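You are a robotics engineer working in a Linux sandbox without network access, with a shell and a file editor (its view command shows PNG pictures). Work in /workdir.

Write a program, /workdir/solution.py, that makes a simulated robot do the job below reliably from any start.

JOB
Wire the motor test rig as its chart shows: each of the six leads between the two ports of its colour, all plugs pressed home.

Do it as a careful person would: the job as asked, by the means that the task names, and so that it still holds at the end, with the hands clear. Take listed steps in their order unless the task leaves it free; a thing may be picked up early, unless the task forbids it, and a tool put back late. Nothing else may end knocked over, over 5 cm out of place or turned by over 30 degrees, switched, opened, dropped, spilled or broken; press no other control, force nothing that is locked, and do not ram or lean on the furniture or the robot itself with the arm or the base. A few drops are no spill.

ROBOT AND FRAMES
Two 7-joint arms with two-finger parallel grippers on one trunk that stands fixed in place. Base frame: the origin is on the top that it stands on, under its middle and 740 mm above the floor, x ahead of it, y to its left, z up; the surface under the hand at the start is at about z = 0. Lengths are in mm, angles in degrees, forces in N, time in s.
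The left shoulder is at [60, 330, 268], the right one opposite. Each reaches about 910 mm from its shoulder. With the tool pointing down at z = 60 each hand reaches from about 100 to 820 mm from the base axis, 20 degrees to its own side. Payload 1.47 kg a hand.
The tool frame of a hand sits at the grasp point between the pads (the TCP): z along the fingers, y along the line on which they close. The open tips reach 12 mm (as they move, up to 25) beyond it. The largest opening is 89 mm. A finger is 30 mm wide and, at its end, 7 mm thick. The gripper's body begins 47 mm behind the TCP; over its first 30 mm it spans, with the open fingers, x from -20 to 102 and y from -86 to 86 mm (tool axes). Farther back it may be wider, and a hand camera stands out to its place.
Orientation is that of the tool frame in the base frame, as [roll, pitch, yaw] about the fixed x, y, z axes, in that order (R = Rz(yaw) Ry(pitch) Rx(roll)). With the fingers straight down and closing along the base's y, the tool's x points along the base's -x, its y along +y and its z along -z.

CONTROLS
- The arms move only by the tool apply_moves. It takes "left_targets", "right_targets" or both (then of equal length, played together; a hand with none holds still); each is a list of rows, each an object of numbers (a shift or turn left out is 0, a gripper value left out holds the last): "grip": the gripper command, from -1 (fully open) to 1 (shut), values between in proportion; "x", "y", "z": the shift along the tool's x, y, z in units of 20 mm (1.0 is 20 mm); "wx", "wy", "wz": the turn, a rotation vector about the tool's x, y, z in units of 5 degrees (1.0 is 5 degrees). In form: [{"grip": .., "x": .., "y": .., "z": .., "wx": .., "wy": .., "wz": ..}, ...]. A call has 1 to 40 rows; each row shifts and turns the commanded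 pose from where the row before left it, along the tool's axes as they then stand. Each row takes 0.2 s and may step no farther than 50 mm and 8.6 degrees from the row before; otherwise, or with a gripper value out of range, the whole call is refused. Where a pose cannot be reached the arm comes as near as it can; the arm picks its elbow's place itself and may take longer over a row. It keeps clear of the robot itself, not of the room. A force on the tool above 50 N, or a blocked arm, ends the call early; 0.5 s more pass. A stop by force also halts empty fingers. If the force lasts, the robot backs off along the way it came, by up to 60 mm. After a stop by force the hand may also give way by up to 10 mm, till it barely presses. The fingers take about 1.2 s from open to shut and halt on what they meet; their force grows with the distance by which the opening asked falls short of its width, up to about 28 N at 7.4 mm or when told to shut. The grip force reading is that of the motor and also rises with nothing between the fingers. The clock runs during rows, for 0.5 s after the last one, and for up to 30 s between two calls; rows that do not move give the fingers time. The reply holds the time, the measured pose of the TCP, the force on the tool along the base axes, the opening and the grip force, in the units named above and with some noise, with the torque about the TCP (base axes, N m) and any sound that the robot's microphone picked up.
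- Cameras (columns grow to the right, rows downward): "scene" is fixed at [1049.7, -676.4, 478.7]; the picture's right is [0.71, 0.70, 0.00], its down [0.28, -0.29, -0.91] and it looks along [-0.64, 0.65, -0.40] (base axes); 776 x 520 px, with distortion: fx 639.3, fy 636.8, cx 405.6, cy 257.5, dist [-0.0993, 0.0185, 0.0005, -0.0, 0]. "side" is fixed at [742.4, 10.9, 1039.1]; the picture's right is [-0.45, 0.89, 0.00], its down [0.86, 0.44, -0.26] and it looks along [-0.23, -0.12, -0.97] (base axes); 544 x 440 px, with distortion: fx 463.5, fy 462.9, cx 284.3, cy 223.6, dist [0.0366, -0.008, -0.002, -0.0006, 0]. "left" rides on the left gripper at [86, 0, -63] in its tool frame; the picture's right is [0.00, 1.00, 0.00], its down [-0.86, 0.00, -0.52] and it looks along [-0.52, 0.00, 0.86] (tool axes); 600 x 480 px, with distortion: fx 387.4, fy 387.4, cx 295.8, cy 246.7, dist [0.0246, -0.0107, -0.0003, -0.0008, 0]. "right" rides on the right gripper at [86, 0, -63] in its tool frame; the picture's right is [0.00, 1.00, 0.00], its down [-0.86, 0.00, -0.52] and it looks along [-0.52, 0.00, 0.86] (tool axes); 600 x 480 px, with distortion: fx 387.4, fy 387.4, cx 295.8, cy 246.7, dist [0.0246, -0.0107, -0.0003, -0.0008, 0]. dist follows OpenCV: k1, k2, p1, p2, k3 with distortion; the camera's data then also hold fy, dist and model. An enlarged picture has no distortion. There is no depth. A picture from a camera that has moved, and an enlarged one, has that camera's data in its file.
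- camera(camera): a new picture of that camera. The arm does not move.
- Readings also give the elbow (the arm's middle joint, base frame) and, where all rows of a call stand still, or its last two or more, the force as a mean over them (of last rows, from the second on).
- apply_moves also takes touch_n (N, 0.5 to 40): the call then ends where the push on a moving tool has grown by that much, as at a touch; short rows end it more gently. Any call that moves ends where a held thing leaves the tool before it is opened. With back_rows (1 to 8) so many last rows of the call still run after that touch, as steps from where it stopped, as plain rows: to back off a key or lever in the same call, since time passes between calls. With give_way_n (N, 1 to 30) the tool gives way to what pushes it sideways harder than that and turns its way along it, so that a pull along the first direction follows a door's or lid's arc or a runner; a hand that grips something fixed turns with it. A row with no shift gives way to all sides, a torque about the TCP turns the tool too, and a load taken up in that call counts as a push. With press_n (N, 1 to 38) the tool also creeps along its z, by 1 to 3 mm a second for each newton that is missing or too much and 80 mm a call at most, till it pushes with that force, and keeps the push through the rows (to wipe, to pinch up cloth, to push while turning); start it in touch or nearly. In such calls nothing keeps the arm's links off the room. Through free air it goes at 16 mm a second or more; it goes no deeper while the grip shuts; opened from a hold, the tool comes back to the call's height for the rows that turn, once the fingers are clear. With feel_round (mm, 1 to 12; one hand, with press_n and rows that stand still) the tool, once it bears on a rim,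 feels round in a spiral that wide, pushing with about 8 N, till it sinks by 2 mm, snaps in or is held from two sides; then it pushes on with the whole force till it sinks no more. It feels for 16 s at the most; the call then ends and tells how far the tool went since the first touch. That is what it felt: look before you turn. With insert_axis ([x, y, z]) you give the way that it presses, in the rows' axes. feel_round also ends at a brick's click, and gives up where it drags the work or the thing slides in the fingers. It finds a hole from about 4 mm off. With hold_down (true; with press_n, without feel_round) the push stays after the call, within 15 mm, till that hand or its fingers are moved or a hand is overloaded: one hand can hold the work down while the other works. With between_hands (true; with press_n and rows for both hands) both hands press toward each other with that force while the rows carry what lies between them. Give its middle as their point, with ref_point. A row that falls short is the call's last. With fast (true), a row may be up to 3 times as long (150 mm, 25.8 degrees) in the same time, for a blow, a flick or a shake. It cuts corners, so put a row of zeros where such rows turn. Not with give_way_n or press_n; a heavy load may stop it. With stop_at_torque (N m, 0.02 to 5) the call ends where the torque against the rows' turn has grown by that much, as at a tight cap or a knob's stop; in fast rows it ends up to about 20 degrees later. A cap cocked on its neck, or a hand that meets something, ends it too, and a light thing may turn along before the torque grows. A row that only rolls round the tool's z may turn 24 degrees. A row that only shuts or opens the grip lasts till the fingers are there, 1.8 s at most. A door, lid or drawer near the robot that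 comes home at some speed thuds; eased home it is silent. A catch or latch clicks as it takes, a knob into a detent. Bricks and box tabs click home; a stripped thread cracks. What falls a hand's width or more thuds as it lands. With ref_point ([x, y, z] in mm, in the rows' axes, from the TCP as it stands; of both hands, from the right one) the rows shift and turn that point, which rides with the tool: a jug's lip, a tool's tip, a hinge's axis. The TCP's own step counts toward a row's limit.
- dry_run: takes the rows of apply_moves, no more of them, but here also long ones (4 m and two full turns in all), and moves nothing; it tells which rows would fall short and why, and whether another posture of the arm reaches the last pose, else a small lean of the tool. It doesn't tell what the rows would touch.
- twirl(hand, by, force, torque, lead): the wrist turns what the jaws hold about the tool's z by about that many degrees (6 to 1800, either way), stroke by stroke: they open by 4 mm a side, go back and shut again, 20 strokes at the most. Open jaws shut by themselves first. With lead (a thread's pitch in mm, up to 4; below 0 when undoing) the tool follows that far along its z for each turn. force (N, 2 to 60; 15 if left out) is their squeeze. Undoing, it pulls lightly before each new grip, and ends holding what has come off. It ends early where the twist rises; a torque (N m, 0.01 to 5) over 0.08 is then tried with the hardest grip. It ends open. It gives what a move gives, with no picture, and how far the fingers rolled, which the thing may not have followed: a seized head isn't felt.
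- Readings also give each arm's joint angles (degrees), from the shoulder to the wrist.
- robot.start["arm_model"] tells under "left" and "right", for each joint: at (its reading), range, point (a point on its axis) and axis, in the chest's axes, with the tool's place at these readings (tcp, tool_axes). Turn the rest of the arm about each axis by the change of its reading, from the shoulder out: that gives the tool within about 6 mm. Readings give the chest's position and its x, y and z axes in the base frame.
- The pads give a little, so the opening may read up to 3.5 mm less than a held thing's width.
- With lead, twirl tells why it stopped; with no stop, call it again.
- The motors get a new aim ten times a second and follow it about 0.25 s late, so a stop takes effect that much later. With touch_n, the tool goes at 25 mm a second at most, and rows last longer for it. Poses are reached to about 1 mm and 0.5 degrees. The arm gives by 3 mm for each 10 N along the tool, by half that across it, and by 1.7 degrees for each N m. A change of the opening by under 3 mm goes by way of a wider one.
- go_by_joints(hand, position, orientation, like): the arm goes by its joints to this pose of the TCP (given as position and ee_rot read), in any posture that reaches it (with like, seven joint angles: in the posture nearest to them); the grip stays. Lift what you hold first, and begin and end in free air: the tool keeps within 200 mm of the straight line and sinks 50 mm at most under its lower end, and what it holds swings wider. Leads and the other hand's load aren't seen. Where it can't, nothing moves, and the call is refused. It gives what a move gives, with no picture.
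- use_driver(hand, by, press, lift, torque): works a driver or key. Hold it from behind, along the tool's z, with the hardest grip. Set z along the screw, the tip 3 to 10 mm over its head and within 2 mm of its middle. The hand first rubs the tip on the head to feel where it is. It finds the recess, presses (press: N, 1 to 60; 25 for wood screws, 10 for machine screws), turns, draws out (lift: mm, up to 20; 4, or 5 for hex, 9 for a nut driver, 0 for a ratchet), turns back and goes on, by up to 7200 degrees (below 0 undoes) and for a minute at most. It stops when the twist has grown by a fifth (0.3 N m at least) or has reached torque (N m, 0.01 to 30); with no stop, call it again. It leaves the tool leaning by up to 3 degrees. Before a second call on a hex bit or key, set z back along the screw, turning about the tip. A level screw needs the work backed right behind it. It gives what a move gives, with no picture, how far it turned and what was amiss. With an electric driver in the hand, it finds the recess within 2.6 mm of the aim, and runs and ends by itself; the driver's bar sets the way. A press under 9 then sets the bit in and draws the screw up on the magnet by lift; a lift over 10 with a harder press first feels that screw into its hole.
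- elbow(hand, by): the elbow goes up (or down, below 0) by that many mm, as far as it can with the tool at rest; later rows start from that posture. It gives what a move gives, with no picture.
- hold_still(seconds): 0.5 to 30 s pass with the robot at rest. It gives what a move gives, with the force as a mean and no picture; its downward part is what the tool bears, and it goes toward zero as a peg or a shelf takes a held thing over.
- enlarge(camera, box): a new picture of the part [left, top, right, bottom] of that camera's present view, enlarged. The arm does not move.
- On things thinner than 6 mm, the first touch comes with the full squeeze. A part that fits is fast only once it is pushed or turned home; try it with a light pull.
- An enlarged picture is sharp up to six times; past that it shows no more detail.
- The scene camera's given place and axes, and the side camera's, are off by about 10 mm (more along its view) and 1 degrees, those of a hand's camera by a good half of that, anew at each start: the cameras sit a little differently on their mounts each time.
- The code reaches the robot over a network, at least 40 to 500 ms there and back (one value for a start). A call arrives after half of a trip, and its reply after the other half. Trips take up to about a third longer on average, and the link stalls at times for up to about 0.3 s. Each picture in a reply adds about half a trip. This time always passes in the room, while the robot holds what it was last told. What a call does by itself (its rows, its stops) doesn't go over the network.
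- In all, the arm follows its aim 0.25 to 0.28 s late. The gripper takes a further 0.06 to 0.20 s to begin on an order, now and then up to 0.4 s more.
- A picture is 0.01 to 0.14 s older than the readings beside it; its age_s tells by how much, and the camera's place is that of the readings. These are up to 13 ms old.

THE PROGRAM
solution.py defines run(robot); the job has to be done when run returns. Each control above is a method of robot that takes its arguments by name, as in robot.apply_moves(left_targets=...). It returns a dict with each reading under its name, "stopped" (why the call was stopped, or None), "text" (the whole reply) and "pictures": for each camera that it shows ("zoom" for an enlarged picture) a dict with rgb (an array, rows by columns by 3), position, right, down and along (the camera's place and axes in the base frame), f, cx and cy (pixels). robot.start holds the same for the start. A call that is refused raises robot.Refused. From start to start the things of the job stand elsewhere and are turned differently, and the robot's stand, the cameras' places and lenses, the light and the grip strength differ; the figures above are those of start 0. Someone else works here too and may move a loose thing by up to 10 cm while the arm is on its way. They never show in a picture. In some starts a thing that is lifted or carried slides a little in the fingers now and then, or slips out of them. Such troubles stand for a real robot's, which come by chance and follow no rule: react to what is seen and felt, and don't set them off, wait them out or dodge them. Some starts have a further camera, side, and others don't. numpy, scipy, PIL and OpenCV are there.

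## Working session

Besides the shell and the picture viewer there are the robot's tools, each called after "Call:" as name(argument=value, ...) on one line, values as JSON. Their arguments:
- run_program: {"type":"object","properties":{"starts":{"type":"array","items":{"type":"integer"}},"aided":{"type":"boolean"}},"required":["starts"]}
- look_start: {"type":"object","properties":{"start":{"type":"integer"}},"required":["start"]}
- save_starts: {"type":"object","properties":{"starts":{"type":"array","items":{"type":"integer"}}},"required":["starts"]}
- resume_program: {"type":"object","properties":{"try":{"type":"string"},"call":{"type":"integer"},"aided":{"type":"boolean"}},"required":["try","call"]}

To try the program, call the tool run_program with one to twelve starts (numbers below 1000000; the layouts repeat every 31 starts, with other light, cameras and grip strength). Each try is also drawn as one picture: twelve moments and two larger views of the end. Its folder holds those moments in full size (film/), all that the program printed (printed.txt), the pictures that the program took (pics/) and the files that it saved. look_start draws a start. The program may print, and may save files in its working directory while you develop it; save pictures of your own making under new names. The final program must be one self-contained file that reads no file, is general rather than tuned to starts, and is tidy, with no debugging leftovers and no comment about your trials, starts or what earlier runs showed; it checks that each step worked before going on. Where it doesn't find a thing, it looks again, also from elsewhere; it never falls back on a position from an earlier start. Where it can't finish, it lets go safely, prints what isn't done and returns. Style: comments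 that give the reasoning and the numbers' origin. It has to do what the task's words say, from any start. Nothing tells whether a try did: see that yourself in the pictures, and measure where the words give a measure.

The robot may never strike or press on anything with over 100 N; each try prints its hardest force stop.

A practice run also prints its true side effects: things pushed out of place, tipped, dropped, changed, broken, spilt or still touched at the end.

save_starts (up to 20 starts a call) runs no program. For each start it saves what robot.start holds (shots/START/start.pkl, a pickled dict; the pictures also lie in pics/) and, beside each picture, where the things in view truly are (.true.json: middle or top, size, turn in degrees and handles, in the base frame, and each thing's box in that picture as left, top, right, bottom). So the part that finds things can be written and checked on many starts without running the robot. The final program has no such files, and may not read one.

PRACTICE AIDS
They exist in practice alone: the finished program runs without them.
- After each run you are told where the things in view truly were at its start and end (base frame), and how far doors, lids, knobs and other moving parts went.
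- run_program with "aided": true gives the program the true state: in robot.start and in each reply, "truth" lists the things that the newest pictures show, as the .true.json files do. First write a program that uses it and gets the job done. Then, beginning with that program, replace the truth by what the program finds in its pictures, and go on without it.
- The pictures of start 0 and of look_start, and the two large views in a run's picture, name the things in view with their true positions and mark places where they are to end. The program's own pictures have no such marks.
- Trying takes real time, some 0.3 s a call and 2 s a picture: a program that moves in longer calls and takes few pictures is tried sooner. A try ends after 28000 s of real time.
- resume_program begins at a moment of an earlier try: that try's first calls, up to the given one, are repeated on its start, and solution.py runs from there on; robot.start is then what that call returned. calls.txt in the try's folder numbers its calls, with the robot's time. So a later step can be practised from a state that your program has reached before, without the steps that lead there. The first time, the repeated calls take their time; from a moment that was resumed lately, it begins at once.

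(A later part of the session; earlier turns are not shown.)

```bash
cd /workdir && cat src/70_job.py
```

```text
# ------------------------------------------------------------------ the job

# The corners of the rig's board (10 mm thick) and its middle along y, from the same pictures as the sockets.
BOARD = np.array([[-38, -256], [97, 188]])
RIG_MIDDLE = -32
# Where an arm stands; with its hand upright within 215 mm of there, its elbow would reach the wall.
SHOULDER = (60, 330)
# So many setbacks on one lead, and it is left till the others are done.
MAX_SETBACKS = 10
# Fingers that are shut further than this hold no plug's body (9.5 mm or more).
THINNEST = 8.0
# A fit of a held plug that scores more than this is the true one; the motor's outlines can mimic one up to 0.64.
SURE_FIT = 0.66

# A plug held for plugging, in the tool's frame: upright when the hand leans by
# LEAN, with its face 3.5 mm lower than the lowest corner of the fingers.
GRIP_PIN = np.array([math.sin(math.radians(LEAN)), 0, math.cos(math.radians(LEAN))])
GRIP_FACE = np.array([8, 0, FINGER_TIP]) + GRIP_PIN * ((FINGER_HALF - 8) * GRIP_PIN[0] + 3.5)

# How a hand holds a plug: for plugging (then plug is its pose in the tool's
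# frame), or as it was picked up, with the pin to the camera (way 1) or from it (-1).
Hold = namedtuple("Hold", "plug way", defaults=[None, 1])
Find = namedtuple("Find", "hand plug view")

# Where a free plug is taken.  place is in the rig's frame, with y from the rig's middle
# towards the holder's side: just past the board, and high enough for the taker's camera
# to clear what stands below it.  The cable is stiff, so the holder stands off from the
# plug by offset (towards its camera, across, up); it leans where it has to reach far.
# The taker looks from one of the pairs of azimuths in views; it can come from anywhere within sides.
Hang = namedtuple("Hang", "place offset lean views sides")
HANG_FROM_LEVEL = Hang((-8, 250, 160), (88, 0, 205), 0, [(98, 68)], (60, 95))
HANG_FROM_UPRIGHT = Hang((25, -235, 104), (60, 28, 156), 15, [(22, 55), (95, 62)], (15, 120))


def carrying(face, axes):
    """The tool's pose that has a plug's face at that point, in the plugging grip."""
    return face - axes @ GRIP_FACE, axes


def standoff(colour):
    """How far from its socket a hand comes down.

    A lead that stands keeps a loop on top, which overhangs by 30 mm to the front.
    The flat sockets lie right under such loops, and a hand from above would drag
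    one down and pinch it under the plug.  From the front, it pushes it aside.
    """
    return np.array([40.0 if SHAPES[colour] is FLAT else 0.0, 0.0, 0.0])


def likelihood(held):
    """Among doubtful fits of a held plug, one that has hardly turned in the fingers is the likelier."""
    return held.score if held.score > SURE_FIT else held.score - np.linalg.norm(held.axes[:, 2] - GRIP_PIN) / 3


def lean_of(axes):
    return math.degrees(math.asin(-axes[2, 0]))


class Job:
    """The steps of wiring a lead; each checks its result and raises Setback if it is amiss."""

    def __init__(self, hands, rig):
        self.hands = hands
        self.rig = rig
        self.held = dict.fromkeys(HANDS)
        self.home = set()
        self.checked = set()
        self.misses = []
        self.setbacks = 0
        self.tint = {}

    def at(self, x, y, z):
        return rig_to_base(self.rig, [x, y, z])

    def on_rig(self, point):
        return (point - self.at(0, 0, 0)) @ turn(UP * self.rig[2])

    def socket(self, colour, hand):
        return self.at(*SOCKETS[colour][hand])

    def seated(self, colour):
        return [hand for hand in HANDS if (colour, hand) in self.home]

    def holders(self):
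        """The hands that still hold their plug."""
        for hand in HANDS:
            if self.held[hand] and self.hands.width(hand) < THINNEST:
                self.held[hand] = None
        return [hand for hand in HANDS if self.held[hand]]

    def still_holding(self, *hands):
        if not set(hands) <= set(self.holders()):
            raise Setback("a plug slipped out of the fingers")

    def close_on(self, hand, shape):
        """Shut the fingers; True if what they met is as thick as the plug's body."""
        return shape.thickness - 1.5 < self.hands.grip(hand, 0) < shape.width + 2

    def let_go(self, hand, opening):
        self.held[hand] = None
        self.hands.grip(hand, opening)

    # ---- finding a lead and picking it up

    def lookout(self, hand, y=None, azimuth=0):
        """A pose that looks down on the bench, 16 degrees off the vertical to avoid glare."""
        y = RIG_MIDDLE + 300 * SIDE[hand] if y is None else y
        return self.hands.viewpoint(hand, self.at(0, y, 6), 350, attitude(azimuth, -15))

    def raise_elbow(self, hand):
        """Unwind an empty hand's arm if its elbow stays low at the lookout; the plain posture has it at 560 mm."""
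        hands, (position, axes) = self.hands, self.lookout(hand)
        if hands.reading[hand + "_elbow"][2] < 470:
            hands.move({hand: (position, axes)})
        if hands.reading[hand + "_elbow"][2] < 470:
            hands.move({hand: (position + UP * 130, axes)})
            hands.unwind(hand, position + UP * 130, axes)
            hands.go({hand: (position, axes)})

    def learn_tint(self, hand):
        """Most of what a hand sees from its lookout is bare bench."""
        view = self.hands.raw_look(hand)
        self.tint[hand] = np.median(view.sample(level_grid(self.at(-20, RIG_MIDDLE + 290 * SIDE[hand], 0),
                                                           130, 70, 4)), axis=(0, 1))

    def spot(self, hand, colour, centre, half, heights):
        """The colour's plugs round a place on the bench, each confirmed in an enlarged picture."""
        whole = self.hands.look(hand, centre, half)
        guesses, bench = scan_bench(whole, centre, half, colour, heights, self.tint[hand])
        finds = []
        for guess in guesses:
            if guess.score < max(0.2, 0.75 * guesses[0].score):
                break
            if any(np.linalg.norm(np.cross(body_middle(guess) - body_middle(find.plug), whole.axes[2])) < 15
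                   for find in finds if find.plug.score > 0.8):
                continue
            view = self.hands.look(hand, body_middle(guess), 32)
            plug = fit_lying(view, SHAPES[colour], guess)
            if plug.score > 0.58 and looks_like(view, plug, bench, colour) and self.within_reach(hand, plug.face):
                finds.append(Find(hand, plug, view))
        return finds

    def search(self, colour):
        """Yields what is found, view by view: beside the rig, further back, on it and further out."""
        # After a setback the cameras look from another side.
        azimuth = (0, 25, -25)[self.setbacks % 3]
        self.hands.go({hand: self.lookout(hand, azimuth=azimuth) for hand in HANDS}, dict.fromkeys(HANDS, 89))
        for hand in HANDS:
            self.raise_elbow(hand)
        for hand in set(HANDS) - set(self.tint):
            self.learn_tint(hand)
        # The side nearer to the lead's sockets is the likelier one.
        order = sorted(HANDS, key=lambda hand: -SIDE[hand] * (SOCKETS[colour]["right"][1] - RIG_MIDDLE))
        for x, half in ((30, 140), (-160, 120)):
            for hand in order:
                yield self.spot(hand, colour, self.at(x, RIG_MIDDLE + 300 * SIDE[hand], 6), half, [6])
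        for y in (-170, 110, -25, -500, 450):
            hand = "left" if y > 0 else "right"
            self.hands.go({hand: self.lookout(hand, y, azimuth), OTHER[hand]: self.lookout(OTHER[hand])})
            yield self.spot(hand, colour, self.at(10, y, 6), 140, [6, 16, 42, 60])

    @staticmethod
    def picking_attitude(plug):
        """Fingers astride the plug, with the camera over its pin (way 1) unless that points to the rear."""
        way = 1 if abs(bearing(plug.axes[:, 2])) < 105 else -1
        return attitude(bearing(way * plug.axes[:, 2])), way

    @staticmethod
    def within_reach(hand, point):
        return math.hypot(point[0] - SHOULDER[0], point[1] - SHOULDER[1] * SIDE[hand]) > 215

    def near_chart(self, plug):
        """Whether a hand over this plug may touch the chart, which is 400 mm wide and leans back behind the rig."""
        body = [[x, y, 0] for x in (-45, 102) for y in (-70, 0, 70)] @ self.picking_attitude(plug)[0].T
        corners = self.on_rig(body_middle(plug) + body)
        return bool(np.any((corners[:, 0] < -90) & (np.abs(corners[:, 1] - RIG_MIDDLE) < 210)))

    def over_board(self, points):
        spots = self.on_rig(points)[..., :2]
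        return bool(np.any(np.all((spots > BOARD[0] - 1) & (spots < BOARD[1] + 1), axis=-1)))

    def fingers_on_board(self, middle, azimuth, opening):
        """Whether a finger (7 mm thick) would land on the board if the hand came down there."""
        corners = [[x, side * (opening / 2 + 7), 0] for x in (-FINGER_HALF, 0, FINGER_HALF) for side in (1, -1)]
        return self.over_board(middle + corners @ turn(UP * azimuth).T)

    def misses_at(self, point):
        return sum(np.linalg.norm((point - miss)[:2]) < 20 for miss in self.misses)

    def pick(self, colour):
        def trouble(find):
            plug = find.plug
            return self.misses_at(body_middle(plug)) + 3.5 * self.near_chart(plug) + 2 * (plug.score < 0.66)

        finds = []
        for more in self.search(colour):
            finds += more
            if any(trouble(find) < 3 and find.plug.score >= 0.66 for find in finds):
                break
        if not finds:
            raise Setback("the lead was not found")
        # Of two plugs alike, the one to the front is further from the chart.
        find = min(finds, key=lambda find: trouble(find) - find.plug.score - find.plug.face[0] / 1000)
        misses = self.misses_at(body_middle(find.plug))
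        self.misses.append(body_middle(find.plug))
        plug = self.look_down_on(colour, find)
        # A plug that lies against the board is first pulled into the open; after a miss, the other way is tried.
        cramped = self.fingers_on_board(body_middle(plug), bearing(plug.axes[:, 2]), SHAPES[colour].width + 7)
        if cramped == (misses % 2 == 1) or not self.tug(colour, find.hand, plug):
            # After a miss, the grip goes further back or forward: something lies beside the plug.
            self.lift(colour, find.hand, plug, back=(-1, 8, -8)[misses % 3])

    def feel_to(self, hand, position, axes, opening, force=3):
        """A slow move near things that ends at a touch."""
        if self.hands.move({hand: (position, axes)}, {hand: opening}, touch_n=force):
            raise Setback("the way down to the lead is barred")

    def look_down_on(self, colour, find):
        """Bring the hand over a plug, high enough to clear the motor, and fit it in both pictures."""
        hands, hand, middle = self.hands, find.hand, body_middle(find.plug)
        axes, wary = self.picking_attitude(find.plug)[0], self.near_chart(find.plug)
        hands.go({hand: (np.r_[middle[:2], 290 if wary else 190], axes), OTHER[hand]: self.lookout(OTHER[hand])},
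                 {hand: 60})
        self.feel_to(hand, np.r_[middle[:2], 95 + max(middle[2], 6)], axes, 60, 1.5 if wary else 3)
        plug = fit_height([find.view, hands.look(hand, middle, 40)], SHAPES[colour], find.plug)
        # What stands high beside the rig is more likely part of another thing, so it has to fit better.
        if plug.score < (0.68 if plug.face[2] > 20 and not self.over_board(plug.face) else 0.54):
            raise Setback("the plug is not where it seemed to be")
        return plug

    def cable_grip(self, colour, hand, plug):
        """Where fingers open by 14 mm can straddle a plug's cable, and from which azimuth; None if nowhere.

        The hand leans by 20 degrees, away from the chart, so only the fingers'
        front corners come down on the cable; its camera then has to keep off the rig.
        """
        view = self.hands.look(hand, plug.face - 75 * plug.axes[:, 2], 65)
        cable = trace_cable(view, SHAPES[colour], plug, bench_colour(view.rgb, self.tint[hand]), colour)
        options = []
        for number, skew, aside in product(range(4, len(cable) - 2), range(-20, 21, 10), (0, 2, -2)):
            azimuth = wrap(bearing(cable[number - 2] - cable[number + 2]), 180) + skew
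            spot, ahead = cable[number] + aside * heading(azimuth + 90), heading(azimuth)
            if self.within_reach(hand, spot + 60 * ahead) and not self.over_board(spot + 110 * ahead) and not (
                    self.fingers_on_board(spot - 10 * ahead, azimuth, 15)):
                # Best near the plug, which then follows the hand, and squarely astride.
                cost = number / 15 + abs(skew) / 20 + abs(aside) / 4 + 2 * self.misses_at(spot)
                options.append((cost, spot, azimuth))
        return min(options, key=lambda option: option[0])[1:] if options else None

    def way_into_the_open(self, hand, plug):
        """The shift, up to 40 by 60 mm, that takes a plug to the barest bench with room for the fingers."""
        middle = body_middle(plug)
        top = self.hands.look(hand, middle, 100).sample(level_grid(middle, 65, 85, 1.0))
        # Things have rims of 12 % contrast or more within 2 mm; the hand's shadow is softer.
        rims = cv2.morphologyEx(np.log(top + 25), cv2.MORPH_GRADIENT, np.ones((3, 3))).max(axis=-1) > 0.12
        clutter = cv2.blur(rims.astype(np.float32), (40, 44))

        def cost(shift):
            moved = plug._replace(face=plug.face + shift)
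            x, y, _ = self.on_rig(middle + shift)
            # The bench ends 150 mm in front of the rig's origin and 370 mm to the right of its middle.
            faults = (x > 120, abs(y - RIG_MIDDLE) > 345, self.near_chart(moved), np.linalg.norm(shift) < 15,
                      self.fingers_on_board(middle + shift, bearing(plug.axes[:, 2]), 35),
                      not self.within_reach(hand, moved.face))
            return sum(faults) + clutter[65 + int(shift[0]), 85 + int(shift[1])] + np.linalg.norm(shift) / 1000

        return min(level_grid(np.zeros(3), 40, 60, 5).reshape(-1, 3), key=cost)

    def tug(self, colour, hand, plug):
        """Move a plug into the open by its cable; False if that can't be got at either."""
        hands, grip = self.hands, self.cable_grip(colour, hand, plug)
        if grip is None:
            return False
        (spot, azimuth), shift = grip, self.way_into_the_open(hand, plug)
        self.misses.append(spot)
        self.setbacks += 1
        axes = attitude(azimuth, 20)
        position = np.r_[spot[:2], 0] + 4 * heading(azimuth) - axes @ [FINGER_HALF, 0, FINGER_TIP]
        self.feel_to(hand, position + UP * 80, axes, 14)
        self.feel_to(hand, position + UP * 30, axes, 14)
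        hands.settle(hand, position + UP * 30, 0.8)
        hands.probe(hand, -UP * 36, 3)
        hands.shift(hand, UP * 0.8)
        if hands.grip(hand, 0) < 9:
            # 22 mm up, the plug passes over the others.
            hands.shift(hand, UP * 22)
< truncated lines 287-459 >
...turned),
                         (2.5, 0.7, 2.5), (2, 5, 2), axes)
            fits.append(Plug(axes.T @ (fit.face - position), axes.T @ fit.axes, fit.score))
            if fit.score > SURE_FIT:
                break
        return max(fits, key=likelihood)

    def measure(self, colour, hand):
        """Hover by the socket and note how the plug sits in the hand; False if it can't be made out."""
        fits = []
        # A second look, further from the standing leads, has another background.
        for aside in ([0, 0, 0], [25, -25 * SIDE[hand], 20 - 10 * (self.setbacks % 3)]):
            self.hover(colour, hand, self.socket(colour, hand) + standoff(colour) + aside)
            fits.append(self.fit_held(colour, hand))
            if fits[-1].score > SURE_FIT:
                break
        plug = max(fits, key=likelihood)
        if plug.score > 0.4:
            self.held[hand] = Hold(plug)
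        return plug.score > 0.4

    def plugging_attitude(self, colour, hand, across=(0, 1, 0)):
        """across is the plug's width in the tool's frame; a flat socket's slot runs along the rig's y.

        At 62 degrees the fingers fit between the plugs of a row and the hand leans away from the cable.
        """
        if SHAPES[colour] is BANANA:
            return attitude(62 * SIDE[hand], LEAN)
        return attitude(self.rig[2] + (0 if abs(across[1]) > 0.7 else 90 * SIDE[hand]), LEAN)

    def hover(self, colour, hand, spot):
        """Bring the held plug over a spot, with the other hand's camera (and plug) beside it."""
        other, axes = OTHER[hand], self.plugging_attitude(colour, hand, self.held[hand].plug.axes[:, 0])
        above, watching = spot + UP * 31, attitude(45 * SIDE[other], LEAN)
        holders = self.holders()
        beside = spot + ([12, 110 * SIDE[other], 60] if other in holders else [35, 135 * SIDE[other], 105])
        if other in holders:
            # Both plugs first go to where they are clear of the standing leads, which arch 100 mm over the sockets.
            over = np.array([25, 0, 100])
            self.hands.go({hand: carrying(above + over, axes), other: carrying(beside + over, watching)}, step=30)
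            self.still_holding(*holders)
        self.hands.go({hand: carrying(above, axes), other: carrying(beside, watching)}, step=30)
        self.still_holding(*holders)

    def plug_in(self, colour, hand):
        """Square the held plug up over its socket and press it home."""
        hands, shape, socket = self.hands, SHAPES[colour], self.socket(colour, hand)
        seen, plug = self.measure(colour, hand), self.held_plug(hand)
        square = turn_onto(plug.axes[:, 2], -UP)
        if shape is FLAT:
            square = turn(UP * wrap(self.rig[2] + 90 - bearing(square @ plug.axes[:, 0]), 180)) @ square
        axes = square @ hands.pose(hand)[1]
        # Leaning 5 degrees more than usual brings the camera close to the motor; the socket forgives 7 more.
        excess = max(lean_of(axes) - LEAN - 5, 0)
        axes = turn(-excess * heading(bearing(axes[:, 0]) + 90)) @ axes
        held = self.held[hand].plug
        tip = axes @ (held.face + shape.pin * held.axes[:, 2])
        fingers = FINGER_TIP * axes[2, 2] - FINGER_HALF * abs(axes[2, 0])
        # 10 mm off the pads' middle, a plug would roll out under the press; and the pin needs room to go in.
        slid = np.linalg.norm(held.face - GRIP_FACE) > 10 or fingers - tip[2] < 6
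        if not seen or slid or excess > 7 or lean_of(axes) < 5:
            self.drop_end(hand)
            raise Setback("the plug does not sit right in the fingers")
        hands.go({hand: (socket + UP * 3 - tip, axes)}, step=10)
        hands.settle(hand, socket + UP * 3 - tip, 0.5)
        self.still_holding(hand)
        start = len(hands.sounds)
        self.enter(colour, hand)
        if not self.press_home(colour, hand, start):
            raise Setback("the plug did not snap home")
        self.leave(colour, hand)

    def height_over_home(self, colour, hand):
        return self.held_plug(hand).face[2] - self.socket(colour, hand)[2]

    def enter(self, colour, hand):
        """Put the tip, now 3 mm over the socket, into it.  A tip on the rim stays put and meets some 10 N."""
        hands = self.hands
        hands.move({hand: (hands.aim[hand][0] - UP * 7.5, hands.aim[hand][1])}, step=3)
        if self.height_over_home(colour, hand) > SHAPES[colour].pin - 1.7:
            self.feel_for_socket(hand)

    def feel_for_socket(self, hand):
        hands = self.hands
        down = [float(v) for v in hands.aim[hand][1].T @ -UP]
        hands.send({hand: [{}] * 10}, press_n=10, feel_round=4, insert_axis=down)
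        hands.aim[hand] = hands.pose(hand)
        if not self.pin_is_caught(hand):
            raise Setback("the plug did not find its socket")

    def pin_is_caught(self, hand):
        """A pin in its socket resists a nudge across the pads; one on the rim slides, with under 3 N of friction."""
        hands, (position, axes) = self.hands, self.hands.aim[hand]
        caught = hands.probe(hand, 4.5 * math.copysign(1, axes[0, 1]) * axes[:, 1], 5, step=1.5)
        hands.move({hand: (position, axes)})
        return caught

    def press_home(self, colour, hand, start, retries=2):
        """Press a plug that has entered till it snaps in; True if that was heard since the sound number start.

        The catch, 4 mm short of home, takes up to 15 N.  The arm gives by 0.43 mm
        for each N, so an aim 8 mm past home presses with 28 N there and 19 N at home.
        """
        hands = self.hands
        for retries_left in range(retries, -1, -1):
            depth = self.height_over_home(colour, hand) + 8 + hands.aim[hand][0][2] - hands.pose(hand)[0][2]
            hands.probe(hand, -UP * depth, 25, step=3)
            hands.wait(0.5)
            self.relax(hand)
            if hands.heard("snap", start) or not retries_left:
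                break
            if self.pin_is_caught(hand):
                # It binds, has slid up the fingers, or the fingers have landed: a new grip frees all three.
                hands.grip(hand, hands.width(hand) + 5.5)
                self.grip_standing(colour, hand, 4)
            else:
                self.feel_for_socket(hand)
        return hands.heard("snap", start)

    def relax(self, hand):
        """Take the push off, or the fingers would spring down as they open."""
        self.hands.move({hand: (self.hands.pose(hand)[0], self.hands.aim[hand][1])})

    def grip_standing(self, colour, hand, height):
        """Close the open fingers on a plug that stands in its socket, that high above home."""
        hands, shape = self.hands, SHAPES[colour]
        across = self.held[hand].plug.axes[:, 0] if self.held[hand] else (0, 1, 0)
        goal = carrying(self.socket(colour, hand) + UP * height, self.plugging_attitude(colour, hand, across))
        self.held[hand] = None
        if hands.move({hand: goal}, step=5, touch_n=6):
            raise Setback("the way to the standing plug is barred")
        hands.settle(hand, goal[0], 0.6)
        if not self.close_on(hand, shape):
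            if hands.width(hand) < THINNEST:
                self.home.discard((colour, hand))
            hands.grip(hand, shape.width + 6)
            raise Setback("the standing plug was missed")
        self.hold_upright(hand, shape)

    def leave(self, colour, hand):
        """Let go of a seated plug, opening only as far as its neighbours allow, and back away."""
        self.home.add((colour, hand))
        self.let_go(hand, self.hands.width(hand) + 5.5)
        self.hands.shift(hand, -45 * self.hands.aim[hand][1][:, 2])
        self.hands.shift(hand, np.array([0, 40 * SIDE[hand], 90]))

    def reach_standing(self, colour, hand, height):
        axes = self.plugging_attitude(colour, hand)
        position = carrying(self.socket(colour, hand) + UP * height - 45 * axes[:, 2], axes)[0]
        position = position + standoff(colour) / 2
        self.hands.go({hand: (position + [0, 40 * SIDE[hand], 100], axes), OTHER[hand]: self.lookout(OTHER[hand])},
                      {hand: SHAPES[colour].width + 8})
        self.hands.go({hand: (position, axes)})
        self.grip_standing(colour, hand, height)

    def pull(self, colour, hand):
        self.reach_standing(colour, hand, 0)
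        self.hands.shift(hand, UP * 25, step=4)
        if hand not in self.holders():
            raise Setback("the seated plug did not come out")
        self.home.discard((colour, hand))

    def unplug(self, colour, hand):
        """With the free end lost, the seated one is the sure handle: pull it and let the lead hang again."""
        self.pull(colour, hand)
        self.hands.shift(hand, UP * 240, step=25)

    # ---- the final check

    def inspect(self):
        """The plugs that were put in but aren't seen to be home, from any of three sides."""
        hands, doubts = self.hands, sorted(self.home)
        for azimuth, lean in ((60, 15), (15, 20), (85, 22)):
            # From 275 mm the finger tips clear the leads' arches by some 30 mm.
            hands.go({hand: hands.viewpoint(hand, self.at(25, RIG_MIDDLE + 75 * SIDE[hand], 45), 275,
                                            attitude(azimuth * SIDE[hand], lean)) for hand in HANDS},
                     dict.fromkeys(HANDS, 89))
            doubts = [end for end in doubts if not self.seen_home(*end)]
            if not doubts:
                break
        return doubts

    def seen_home(self, colour, hand):
        socket = self.socket(colour, hand)
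        cameras = sorted(HANDS, key=lambda camera: np.linalg.norm(self.hands.pose(camera)[0] - socket))
        return any(stands_home(self.hands.look(camera, socket + UP * 15, 30), SHAPES[colour], socket, self.rig[2])
                   for camera in cameras if self.hands.camera_now(camera).shows(socket + UP * 15, 30))

    def press_again(self, colour, hand):
        """Grip a doubtful plug and press it; one that isn't there no longer counts as put in."""
        self.reach_standing(colour, hand, 4)
        self.press_home(colour, hand, len(self.hands.sounds), retries=0)
        self.leave(colour, hand)

    def plug_anew(self, colour, hand):
        """A plug that won't stay home may have a cable caught under it."""
        self.pull(colour, hand)
        self.wire(colour)

    # ---- the order of the steps

    def next_step(self, colour):
        holders, seated = self.holders(), self.seated(colour)
        if seated and holders:
            self.plug_in(colour, holders[0])
        elif seated:
            self.unplug(colour, seated[0])
        elif not holders:
            self.pick(colour)
        elif len(holders) == 1:
            self.hand_over(colour, holders[0])
        elif all(self.held[hand].plug for hand in HANDS):
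            # The controller's end goes first, while there is most room round it.
            self.plug_in(colour, min(HANDS, key=lambda hand: abs(SOCKETS[colour][hand][1] - RIG_MIDDLE)))
        else:
            self.drop_end(next(hand for hand in HANDS if not self.held[hand].plug))

    def back_off(self, colour):
        """After a setback: up and clear, but never so far that the lead goes taut."""
        hands = self.hands
        hands.wait(1)
        holders = self.holders()
        tethered = len(holders) == 2 or self.seated(colour)
        for hand in sorted(HANDS, key=lambda hand: hand in holders):
            position, axes = hands.aim[hand] = hands.pose(hand)
            if hand not in holders and hands.width(hand) < 16:
                hands.grip(hand, 18)
            height = 220 if hand not in holders else 100 if tethered else 250
            if position[2] < height:
                hands.move({hand: (np.r_[position[:2], height], axes)}, step=25)
        for hand in set(HANDS) - set(holders):
            # This must not end the work on a lead that is in hand; the next search tries it again.
            with suppress(*hands.troubles):
                self.raise_elbow(hand)

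    def put_down(self, colour):
        """Give up a lead: lower what is held till it has next to no way to fall, and let go."""
        if len(self.holders()) == 2:
            self.let_go("left", 30)
        for hand in self.holders():
            if not self.seated(colour):
                self.hands.move({OTHER[hand]: self.lookout(OTHER[hand])})
                y = RIG_MIDDLE + 295 * SIDE[hand]
                self.hands.move({hand: (self.at(-70, y, 320), attitude(0))}, step=30)
                # The hand comes down in an arc round the free plug, so that the lead is laid out and not heaped.
                for x, z in ((-60, 215), (30, 165), (105, 55)):
                    self.hands.move({hand: (self.at(x, y, z), attitude(0))}, touch_n=3)
            self.let_go(hand, 30)
        self.back_off(colour)

    def attempt(self, colour, step, *arguments):
        """Take a step on a lead; after a setback, say why and back off."""
        try:
            step(colour, *arguments)
        except self.hands.troubles as reason:
            print(f"{colour} lead: {reason}")
            self.setbacks += 1
            self.back_off(colour)

    def wire(self, colour):
        self.setbacks, self.misses = 0, []
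        while len(self.seated(colour)) < 2:
            if self.setbacks >= MAX_SETBACKS:
                return self.put_down(colour)
            self.attempt(colour, self.next_step)

    def wire_all(self):
        """Wire, look, and mend what is amiss: first gently, then thoroughly."""
        for mend in (self.press_again, self.plug_anew, None):
            for colour in SOCKETS:
                self.wire(colour)
            self.checked = self.home - set(self.inspect())
            if len(self.checked) == len(SOCKET_POINTS) or not mend:
                break
            for colour, hand in sorted(self.home - self.checked):
                self.attempt(colour, mend, hand)
                self.put_down(colour)

    def report(self):
        for colour in SOCKETS:
            for hand in HANDS:
                if (colour, hand) not in self.home:
                    print(f"Not done: the {colour} lead's {hand} plug is not in its socket.")
                elif (colour, hand) not in self.checked:
                    print(f"Not sure: the {colour} lead's {hand} plug was pressed in, but not seen to be home.")
        if len(self.home & self.checked) == len(SOCKET_POINTS):
            print("Done: all twelve plugs snapped in and were seen to be home.")


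def run(robot):
    hands, job = Hands(robot), None
    for _ in range(3):
        try:
            job = job or Job(hands, survey(hands))
            job.wire_all()
            break
        except hands.troubles as reason:
            print(f"Setback: {reason}")
    if job is None:
        print("Not done: the rig could not be surveyed, so no lead is wired.")
        return
    hands.move({hand: job.lookout(hand) for hand in HANDS})
    job.report()
```

```bash
cd /workdir && ls runs/033_start1052 runs/033_start1052/pics | head -60; head -40 runs/033_start1052/calls.txt; cat dev/x_steps2.py; grep -n "" runs/032_start1065/printed.txt | head -30
```

```text
runs/033_start1052:
calls.txt
film
film.png
k0001_raw_left.pkl
k0002_raw_right.pkl
k0030_spot_right.pkl
k0031_spot_right.pkl
k0032_spot_right.pkl
k0033_spot_right.pkl
k0034_spot_right.pkl
k0035_spot_left.pkl
k0036_spot_left.pkl
k0037_spot_left.pkl
k0038_spot_left.pkl
k0039_spot_left.pkl
k0040_spot_right.pkl
k0041_spot_right.pkl
k0042_spot_right.pkl
k0043_spot_right.pkl
k0044_spot_right.pkl
k0045_spot_left.pkl
k0046_spot_left.pkl
k0047_spot_left.pkl
k0048_spot_left.pkl
k0049_spot_left.pkl
k0051_spot_right.pkl
k0052_spot_right.pkl
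k0053_spot_right.pkl
k0054_spot_right.pkl
k0055_spot_right.pkl
k0057_spot_left.pkl
k0058_spot_left.pkl
k0059_spot_left.pkl
k0060_spot_left.pkl
k0061_spot_left.pkl
k0063_spot_right.pkl
k0064_spot_right.pkl
k0065_spot_right.pkl
k0066_spot_right.pkl
k0067_spot_right.pkl
k0069_spot_right.pkl
k0070_spot_right.pkl
k0071_spot_right.pkl
k0072_spot_right.pkl
k0074_spot_left.pkl
k0075_spot_left.pkl
k0076_spot_left.pkl
k0077_spot_left.pkl
k0078_spot_left.pkl
k0081_look_down_on_left.pkl
k0082_cable_grip_left.pkl
k0087_spot_right.pkl
k0088_spot_right.pkl
k0089_spot_right.pkl
k0090_spot_right.pkl
k0091_spot_right.pkl
k0092_spot_left.pkl
k0093_spot_left.pkl
k0094_spot_left.pkl
1 0.2 s camera
2 0.7 s camera
3 2.3 s apply_moves
4 6.7 s go_by_joints
5 11.1 s go_by_joints
6 14.5 s apply_moves
7 14.9 s camera
8 15.6 s camera
9 20.4 s apply_moves
10 20.7 s camera
11 21.4 s camera
12 25.3 s apply_moves
13 25.7 s camera
14 26.3 s camera
15 31.4 s apply_moves
16 31.8 s camera
17 32.3 s camera
18 32.8 s enlarge
19 33.9 s enlarge
20 36.2 s apply_moves
21 40.6 s apply_moves
22 40.9 s enlarge
23 44.0 s apply_moves
24 45.1 s apply_moves
25 48.2 s apply_moves
26 49.3 s apply_moves
27 50.9 s apply_moves
28 52.0 s apply_moves
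29 55.9 s apply_moves
30 62.1 s apply_moves
31 63.6 s apply_moves
32 64.0 s enlarge
33 65.8 s apply_moves
34 67.2 s hold_still
35 67.5 s enlarge
36 71.3 s apply_moves
37 71.6 s enlarge
38 74.7 s apply_moves
39 76.6 s apply_moves
40 77.6 s apply_moves

def run(robot):
    R=Spy(robot); H=Hands(R); H.errors=_ERR; J=Job(H,_RIG); h='left'; c='white'
    J.home={(c,h) for c in SOCKETS for h in HANDS}-{(c,h)}
    for k in HANDS: J.tint[k]=np.array([200.,170,130])
    J.hold_upright(h,FLAT)
    # the wrong belief of that try: tip 3 mm over the socket
    p,A=H.pose(h); P=J.held[h].plug
    J.held[h]=Hold(Plug(A.T@(J.socket(c,h)+UP*10-p),P.axes))
    def step(c):
        start=len(H.sounds); J.enter(c,h)
        if not J.press_home(c,h,start): raise Setback('no snap')
        J.leave(c,h)
    J.attempt(c,step); J.wire(c)
    H.move({h:J.lookout(h) for h in HANDS}); J.inspect()
Job.seen_home=lambda J,c,h,f=Job.seen_home: True if c!='white' else f(J,c,h)
1:   3 enter white left -> None (np.float64(4.6), array([-1.2, -0.8,  4.5]))
2:   # 4 697.5 apply_moves None stopped in row 6 (left hand): the force on the tool changed by as much as w
3:   8 pin_is_caught left -> False [ 0.  -2.6  3.3]
4:   # 9 707.8 apply_moves snap stopped in row 10 (left hand): it sank and bears again, or is held from two
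5:   # 10 709.3 apply_moves None stopped in row 5 (left hand): the force on the tool changed by as much as w
6:   11 pin_is_caught left -> True [ 0.2 -0.1 -3.1]
7:   14 press_home white left 0 -> True 
8:   SEATED white left [-4.5 -0.8 -1.6] [-4.   0.8 10.9] 713.5
9:   21 seen_home white left -> True 
10:   22 seen_home white right -> True 
11:   22 inspect -> [] 
```

```bash
cd /workdir && sed -n 285,462p src/70_job.py
```

```text
            # 22 mm up, the plug passes over the others.
            hands.shift(hand, UP * 22)
            hands.probe(hand, shift, 5)
            hands.probe(hand, -UP * 20, 3)
        hands.grip(hand, 14)
        hands.shift(hand, UP * 150)
        return True

    def lift(self, colour, hand, plug, back):
        """Take a lying plug from above, that far behind its body's middle, and raise it till the lead hangs."""
        hands, shape = self.hands, SHAPES[colour]
        (axes, way), pin = self.picking_attitude(plug), heading(bearing(plug.axes[:, 2]))
        middle = body_middle(plug) - back * pin
        self.feel_to(hand, middle + UP * 50, axes, shape.width + 7)
        hands.settle(hand, middle + UP * 50, 0.8)
        self.straddle(hand, max(middle[2] - shape.thickness / 2, 0))
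        if not self.close_on(hand, shape):
            hands.grip(hand, shape.width + 7)
            raise Setback("the fingers did not close on the plug")
        self.held[hand] = Hold(way=way)
        self.misses.pop()
        # Rising back along the cable peels the lead off the bench instead of dragging it.
        top = hands.aim[hand][0] - 60 * pin
        top[0], top[2] = max(top[0], min(middle[0], self.rig[0])), 320
        hands.shift(hand, UP * 15)
        hands.go({hand: (top, axes)}, step=30)

    def straddle(self, hand, floor):
        """Lower the finger tips on both sides of a plug that lies at the height of floor."""
        hands = self.hands
        for slides_left in (2, 1, 0):
            if not hands.probe(hand, UP * (floor - 5 + FINGER_TIP - hands.aim[hand][0][2]), 3):
                return
            # Tips that stand on a single cable (5 mm) still reach the plug's flanks.
            if hands.pose(hand)[0][2] - FINGER_TIP < floor + 5.5 or not slides_left:
                break
            # One finger stands on another plug or on crossed leads; under some 8 N the torque tells which.
            # That finger then pushes the plug out by its own width and the gap, and steps down beside it.
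            hands.shift(hand, -UP * 2.5)
            hands.wait(0.5)
            axes = hands.pose(hand)[1]
            force, torque = hands.force(hand) @ axes, np.array(hands.reading[hand + "_ft_torque"]) @ axes
            side = -math.copysign(1, 1000 * torque[0] + FINGER_TIP * force[1])
            hands.shift(hand, UP * 3.7)
            hands.probe(hand, -13 * side * axes[:, 1], 4)
        hands.shift(hand, UP * 0.8)

    # ---- taking the hanging plug

    def present(self, colour, holder, hang, spin):
        """Hang the lead in front of the other hand, turned by spin; gives its free plug's pose."""
        place = self.at(hang.place[0], RIG_MIDDLE + hang.place[1] * SIDE[holder], hang.place[2])
        away = 70 * SIDE[holder] + spin
        pose = (place + turn(UP * away) @ (hang.offset * np.array([1, SIDE[holder], 1])),
                attitude(wrap(away + 90 * (self.held[holder].way - 1)), hang.lean))
        # A white plug hardly shows before the white chart, so it is first looked at against the rig.
        views = hang.views[(self.setbacks + (SHAPES[colour] is FLAT)) % len(hang.views)]
        # A cable keeps the kinks that it is given, and its plug then hangs some 40 mm higher.
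        for higher in (0, 40):
            plug = self.sight(colour, holder, pose, place + UP * higher, *SIDE[OTHER[holder]] * np.array(views))
            if plug:
                return plug
        raise Setback("the hanging plug was not seen")

    def sight(self, colour, holder, pose, place, first, second):
        """The plug that hangs near place, as the taker sees it from two azimuths; None if it doesn't."""
        hands, shape, taker = self.hands, SHAPES[colour], OTHER[holder]
        # The lead comes in a little more than a plug's length too low, and is then raised:
        # against any background, the plug's edges are the ones that are new.
        rise = UP * 24
        hands.go({holder: (pose[0] - rise, pose[1]),
                  taker: carrying(place + 130 * heading(first) + UP * 60, attitude(first, LEAN))},
                 {taker: 89}, step=30)
        hands.go({taker: carrying(place + 80 * heading(first), attitude(first, LEAN))})
        before = hands.look(taker, place + UP * 8, 80)
        hands.shift(holder, rise, step=10)
        hands.wait(0.5 + min(self.setbacks, 2))
        self.still_holding(holder)
        views = [hands.look(taker, place + UP * 8, 80)]
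        seen = [plug for plug in scan_air(views[0], place + UP * 8, 62, shape, before=before)
                if hue_fits(views[0], plug, self.tint[taker], colour)]
        for guess in seen[:2]:
            # The plug's size in the picture tells its distance no better than the plan does, so the two are averaged.
            sight = unit(body_middle(guess) - views[0].place)
            guess = guess._replace(face=guess.face - 0.5 * ((guess.face - place) @ sight) * sight)
            hands.go({taker: carrying(guess.face + 70 * heading(second), attitude(second, LEAN))})
            views[1:] = [hands.look(taker, body_middle(guess), 48)]
            seconds = scan_air(views[1], body_middle(guess), 40, shape, eye=views[0].place)
            plug = fit_hanging(views, shape, guess, seconds)
            if plug.score > 0.58:
                return plug
        return None

    def choose_side(self, colour, holder):
        """Present the free plug so that it can be taken well; gives it with the taker's azimuth."""
        hang, side = HANG_FROM_UPRIGHT if self.held[holder].plug else HANG_FROM_LEVEL, SIDE[OTHER[holder]]
        low, high = sorted(side * np.array(hang.sides))
        # After a setback the lead is turned a little, for another background and another reach.
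        spin = (0, 15, -15)[self.setbacks % 3]
        if SHAPES[colour] is BANANA:
            plug = self.present(colour, holder, hang, spin)
            # A plug that hangs askew is met from the side on which it neither nears nor flees the hand.
            return plug, min(np.arange(low, high + 1), key=lambda azimuth: (
                abs(plug.axes[:, 2] @ heading(azimuth)) + abs(azimuth - side * hang.views[0][1]) / 230))
        # A flat plug is met square, by its narrow sides.  The cable bends about the plug's
        # width, so that is across the holder, and the holder has to face the taker.
        spin += 0 if self.held[holder].plug else 40 * SIDE[holder]
        middle, reach = (low + high) / 2, (high - low) / 2
        for _ in range(3):
            plug = self.present(colour, holder, hang, spin)
            width = bearing(turn_onto(plug.axes[:, 2], -UP) @ plug.axes[:, 0])
            nod, sway = (abs(plug.axes[:, 2] @ heading(width + angle)) for angle in (90, 0))
            # Where it would near or flee the hand by over 27 degrees, its wide faces are the better grip.
            twist = wrap(width + (0 if nod > max(sway, 0.45) else 90) - middle, 180)
            if abs(twist) < reach or self.held[holder].plug:
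                break
            spin = wrap(spin - twist, 180)
        # The pads square up a plug that is 25 degrees off; past that, its other pair of faces has to do.
        return plug, middle + np.clip(twist if abs(twist) < reach + 25 else wrap(twist, 90), -reach, reach)

    def hand_over(self, colour, holder):
        """Let the lead hang beside the rig and take its free plug in the plugging grip."""
        hands, shape, taker = self.hands, SHAPES[colour], OTHER[holder]
        plug, azimuth = self.choose_side(colour, holder)
        # The fingers square up what tilt is left between them, so the hand follows only half of that.
        across = heading(azimuth + 90)
        pin = unit(plug.axes[:, 2] - 0.5 * (plug.axes[:, 2] @ across) * across)
        # Where the pin points at the hand, the cable bows towards the palm: the hand then keeps 8 degrees of its lean.
        # Where it points away, the hand follows to a lean of 60 degrees; past that its camera would reach the bench.
        nod = math.degrees(math.asin(pin @ heading(azimuth)))
        lean = min(LEAN + np.clip(nod, 0, 8), 60 + nod)
        face, axes = body_middle(plug) + 10 * pin, turn_onto(-UP, pin) @ attitude(azimuth, lean)
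        hands.go({taker: carrying(face + 55 * heading(azimuth), axes)}, {taker: 44})
        hands.go({taker: carrying(face, axes)}, step=20)
        hands.settle(taker, carrying(face, axes)[0], 0.8)
        if not self.close_on(taker, shape):
            hands.grip(taker, 44)
            hands.shift(taker, 60 * heading(azimuth))
            raise Setback("the hanging plug was missed")
        self.hold_upright(taker, shape)

    def hold_upright(self, hand, shape):
        """Note the plugging grip; the opening tells whether a flat plug is held by its faces."""
        across = np.array([0.0, 1.0, 0.0])
        if shape is FLAT and self.hands.width(hand) < (FLAT.width + FLAT.thickness) / 2:
            across = np.cross(across, GRIP_PIN)
        self.held[hand] = Hold(Plug(GRIP_FACE, np.stack([across, np.cross(GRIP_PIN, across), GRIP_PIN], axis=1)))

    def drop_end(self, hand):
        """Let one end go, so that it hangs from the other hand and can be taken anew."""
        if not self.held[hand].plug:
            # This end falls from high up to some 180 mm below the other hand: it should not strike the bench.
            self.hands.shift(OTHER[hand], UP * max(220 - self.hands.aim[OTHER[hand]][0][2], 1))
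        self.let_go(hand, 30)
        apart = self.hands.aim[hand][0] - self.hands.aim[OTHER[hand]][0]
        self.hands.shift(hand, UP * 35 + 30 * heading(bearing(apart)))

    # ---- plugging

    def held_plug(self, hand):
        (position, axes), plug = self.hands.pose(hand), self.held[hand].plug
        return Plug(position + axes @ plug.face, axes @ plug.axes)

    def fit_held(self, colour, hand):
        """The held plug in the tool's frame as both cameras see it; it may have slid or turned between the pads."""
        shape, (position, axes), guess = SHAPES[colour], self.hands.pose(hand), self.held_plug(hand)
        views = [self.hands.look(camera, guess.face, 28) for camera in HANDS]
        # The hand's own camera leaves little open but the distance, so that is varied first.
        sight = unit(guess.face - views[HANDS.index(hand)].place)
        slides = [by * sight for by in (0, 3, -3, 6, -6)]
        slides += [9 * axes @ heading(angle)[[0, 2, 1]] for angle in range(0, 360, 60)]
        fits = []
        for pitch, slide in product((0, 13, -13, 28, -28), slides):
            turned = turn(axes[:, 1] * pitch) @ guess.axes
            fit = refine(views, shape, Plug(body_middle(guess) + slide + 10 * turned[:, 2], turned),
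                         (2.5, 0.7, 2.5), (2, 5, 2), axes)
            fits.append(Plug(axes.T @ (fit.face - position), axes.T @ fit.axes, fit.score))
            if fit.score > SURE_FIT:
```

```bash
cd /workdir && cat src/50_hands.py; cat dev/few.py
```

```text
# ---------------------------------------------------------------- the hands

class Setback(Exception):
    """A step did not work out; the caller takes stock and tries again."""


def swing_between(start, end):
    """The turn about the vertical between two attitudes, by way of the front.

    The wrist's end stop lies with the camera towards the shoulder.
    """
    swing = bearing(end[:, 0]) - bearing(start[:, 0])
    return wrap(swing) if abs(wrap(swing)) < 20 else swing


class Hands:
    """Moves, grips and pictures in base-frame terms."""

    def __init__(self, robot):
        self.robot = robot
        self.reading = robot.start
        # A picture that shows nothing of what is sought can also leave a fit with no points to go on.
        self.troubles = (Setback, robot.Refused, ValueError, IndexError, ZeroDivisionError, cv2.error)
        self.aim = {hand: self.pose(hand) for hand in HANDS}
        self.errors = {hand: np.zeros(7) for hand in HANDS}
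        self.sounds = []
        # One view of each camera with the tool's pose then: it tells where the camera rides.
        self.first = {hand: (self.raw_look(hand), self.pose(hand)) for hand in HANDS}

    def pose(self, hand):
        angles = self.reading[hand + "_ee_rot"]
        return (np.array(self.reading[hand + "_position"], float),
                Rotation.from_euler("xyz", angles, degrees=True).as_matrix())

    def width(self, hand):
        return self.reading[hand + "_gripper_width"]

    def force(self, hand):
        return np.array(self.reading[hand + "_force"], float)

    def heard(self, sound, since):
        return any(sound in sounds for sounds in self.sounds[since:])

    def send(self, rows, **options):
        """One call of apply_moves; gives why it was stopped, or None."""
        self.reading = self.robot.apply_moves(**{h + "_targets": r for h, r in rows.items()}, **options)
        self.sounds.append(str(self.reading.get("heard", "")))
        return self.reading["stopped"]

    def rows_to(self, hand, goal, shares):
        """Rows along the straight line to goal, with the turn about the vertical kept apart."""
        (p0, r0), (p1, r1) = self.aim[hand], goal
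        swing = swing_between(r0, r1)
        rest = turn_of(r0.T @ turn(-UP * swing) @ r1)
        rows, p, r = [], p0, r0
        for share in shares:
            p_next, r_next = p0 + share * (p1 - p0), turn(UP * swing * share) @ r0 @ turn(rest * share)
            values = np.r_[r.T @ (p_next - p) / 20, turn_of(r.T @ r_next) / 5]
            rows.append(dict(zip(("x", "y", "z", "wx", "wy", "wz"), map(float, values))))
            p, r = p_next, r_next
        return rows

    def move(self, goals, openings=None, step=45.0, **options):
        """Move hands to (position, axes) together; gives why it was stopped, or None.

        The speed rises and falls as a sine, so that a hanging lead swings
        little; step is the longest row.  Rows may turn 8.6 degrees at most.
        """
        count = 1
        for hand, (position, axes) in goals.items():
            p0, r0 = self.aim[hand]
            swing = swing_between(r0, axes)
            angle = abs(swing) + np.linalg.norm(turn_of(r0.T @ turn(-UP * swing) @ axes))
            count = max(count, math.ceil(math.pi / 2 * max(np.linalg.norm(position - p0) / step, angle / 8.4)))
        shares = (1 - np.cos(np.pi * np.arange(1, count + 1) / count)) / 2
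        rows = {hand: self.rows_to(hand, goal, shares) for hand, goal in goals.items()}
        for hand, opening in (openings or {}).items():
            rows[hand][0]["grip"] = self.grip_value(opening)
        stopped = None
        for first in range(0, count, 40):
            stopped = stopped or self.send({h: r[first:first + 40] for h, r in rows.items()}, **options)
        for hand, goal in goals.items():
            # After a stop, or short of a pose, the robot goes on from where it got to.
            self.aim[hand] = self.pose(hand) if stopped or not self.is_at(hand, goal) else goal
        return stopped

    def unwind(self, hand, position, axes):
        """Go to a pose in the plain posture: elbow up, wrist in the middle of its range.

        An arm may start with its wrist wound either way, and a turn against
        the stop would make it swing its elbow down to the chart.
        """
        angles = Rotation.from_matrix(axes).as_euler("xyz", degrees=True)
        self.reading = self.robot.go_by_joints(hand=hand, position=[float(v) for v in position],
                                               orientation=[float(v) for v in angles],
                                               like=[20, -10, 0, 105, 0, 85, 30])
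        self.aim[hand] = self.pose(hand)

    def is_at(self, hand, goal):
        position, axes = self.pose(hand)
        return np.linalg.norm(position - goal[0]) < 6 and np.linalg.norm(turn_of(axes.T @ goal[1])) < 3

    def go(self, goals, openings=None, step=45.0):
        """A move through free air that has to arrive; an arm that had to shift its elbow gets a second go."""
        for _ in range(2):
            stopped = self.move(goals, openings, step)
            if stopped:
                raise Setback(stopped)
            if all(self.is_at(hand, goal) for hand, goal in goals.items()):
                return
        raise Setback("a pose was out of reach")

    def probe(self, hand, by, force, step=5.0):
        """A shift that ends where it meets that force; True if it did."""
        position, axes = self.aim[hand]
        return bool(self.move({hand: (position + by, axes)}, step=step, touch_n=force))

    def shift(self, hand, by, step=45.0):
        self.go({hand: (self.aim[hand][0] + by, self.aim[hand][1])}, step=step)

    def settle(self, hand, position, tolerance):
        """The joints have about 1 mm of play; trim the aim by what the readings show."""
        for _ in range(3):
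            error = position - self.pose(hand)[0]
            if np.linalg.norm(error) < tolerance:
                break
            self.shift(hand, 0.8 * error)

    @staticmethod
    def grip_value(opening):
        return float(np.clip(1 - opening / 44.5, -1, 1))

    def grip(self, hand, opening):
        self.send({hand: [{"grip": self.grip_value(opening)}]})
        return self.width(hand)

    def wait(self, seconds):
        self.reading = self.robot.hold_still(seconds=seconds)
        self.sounds.append(str(self.reading.get("heard", "")))

    def raw_look(self, hand):
        return View(self.robot.camera(camera=hand)["pictures"][hand])

    def fingers(self):
        """The corners of all four fingers, each tip's first."""
        boxes = []
        for hand in HANDS:
            (p, r), gap = self.pose(hand), self.width(hand) / 2
            for side in (1, -1):
                corners = [[x, side * y, z] for z in (FINGER_TIP, -30)
                           for x in (-FINGER_HALF, FINGER_HALF) for y in (gap, gap + 8)]
                boxes.append(p + corners @ r.T)
        return boxes

    def camera_now(self, hand):
        """The hand's camera where it stands now (with an old picture), for aiming."""
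        view, (p0, r0) = self.first[hand]
        p, r = self.pose(hand)
        view = copy.copy(view)
        view.place, view.axes = p + r @ r0.T @ (view.place - p0), view.axes @ r0 @ r.T
        return view.corrected(self.errors[hand])

    def look(self, hand, point, half):
        """An enlarged picture that reaches half mm up and down from point."""
        camera = self.camera_now(hand)
        size = np.array(camera.rgb.shape[1::-1], float)
        reach = np.minimum(half * camera.focal / max(camera.depth(point), 1) * [1.25, 1], size / 2)
        middle = np.clip(camera.project(point), reach, size - reach)
        box = [int(v) for v in np.r_[np.ceil(middle - reach), middle + reach]]
        view = View(self.robot.enlarge(camera=hand, box=box)["pictures"]["zoom"]).corrected(self.errors[hand])
        view.covers = self.fingers()
        return view

    def viewpoint(self, hand, target, distance, axes):
        """The tool's pose that puts target in the middle of the picture at that distance."""
        view, (p0, r0) = self.first[hand]
        return target - axes @ r0.T @ (view.place - p0 + distance * view.axes[2]), axes


MAX_SETBACKS=7
_r2=run
def run(robot):
    _r2(robot)
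    for i in range(0): print('.'*70)
_att=Job.attempt
def _a(J,c,step,*a):
    def st(*x):
        try: step(*x)
        except (ValueError,IndexError,ZeroDivisionError,cv2.error):
            import traceback; print('TRACE',traceback.format_exc()); raise
    _att(J,c,st,*a)
Job.attempt=_a
_wrapm('inspect'); _wrapm('seen_home'); _wrapm('press_again',True)
for _n in ('tug','look_down_on','cable_grip','way_into_the_open'): _wrapm(_n)
_gr=Hands.grip
def _g2(H,h,o):
    r=_gr(H,h,o)
    if _sys._getframe(1).f_code.co_name=='tug': print('   tug grip',r,H.pose(h)[0].round(1),round(bearing(H.pose(h)[1][:,0])))
    return r
Hands.grip=_g2
```

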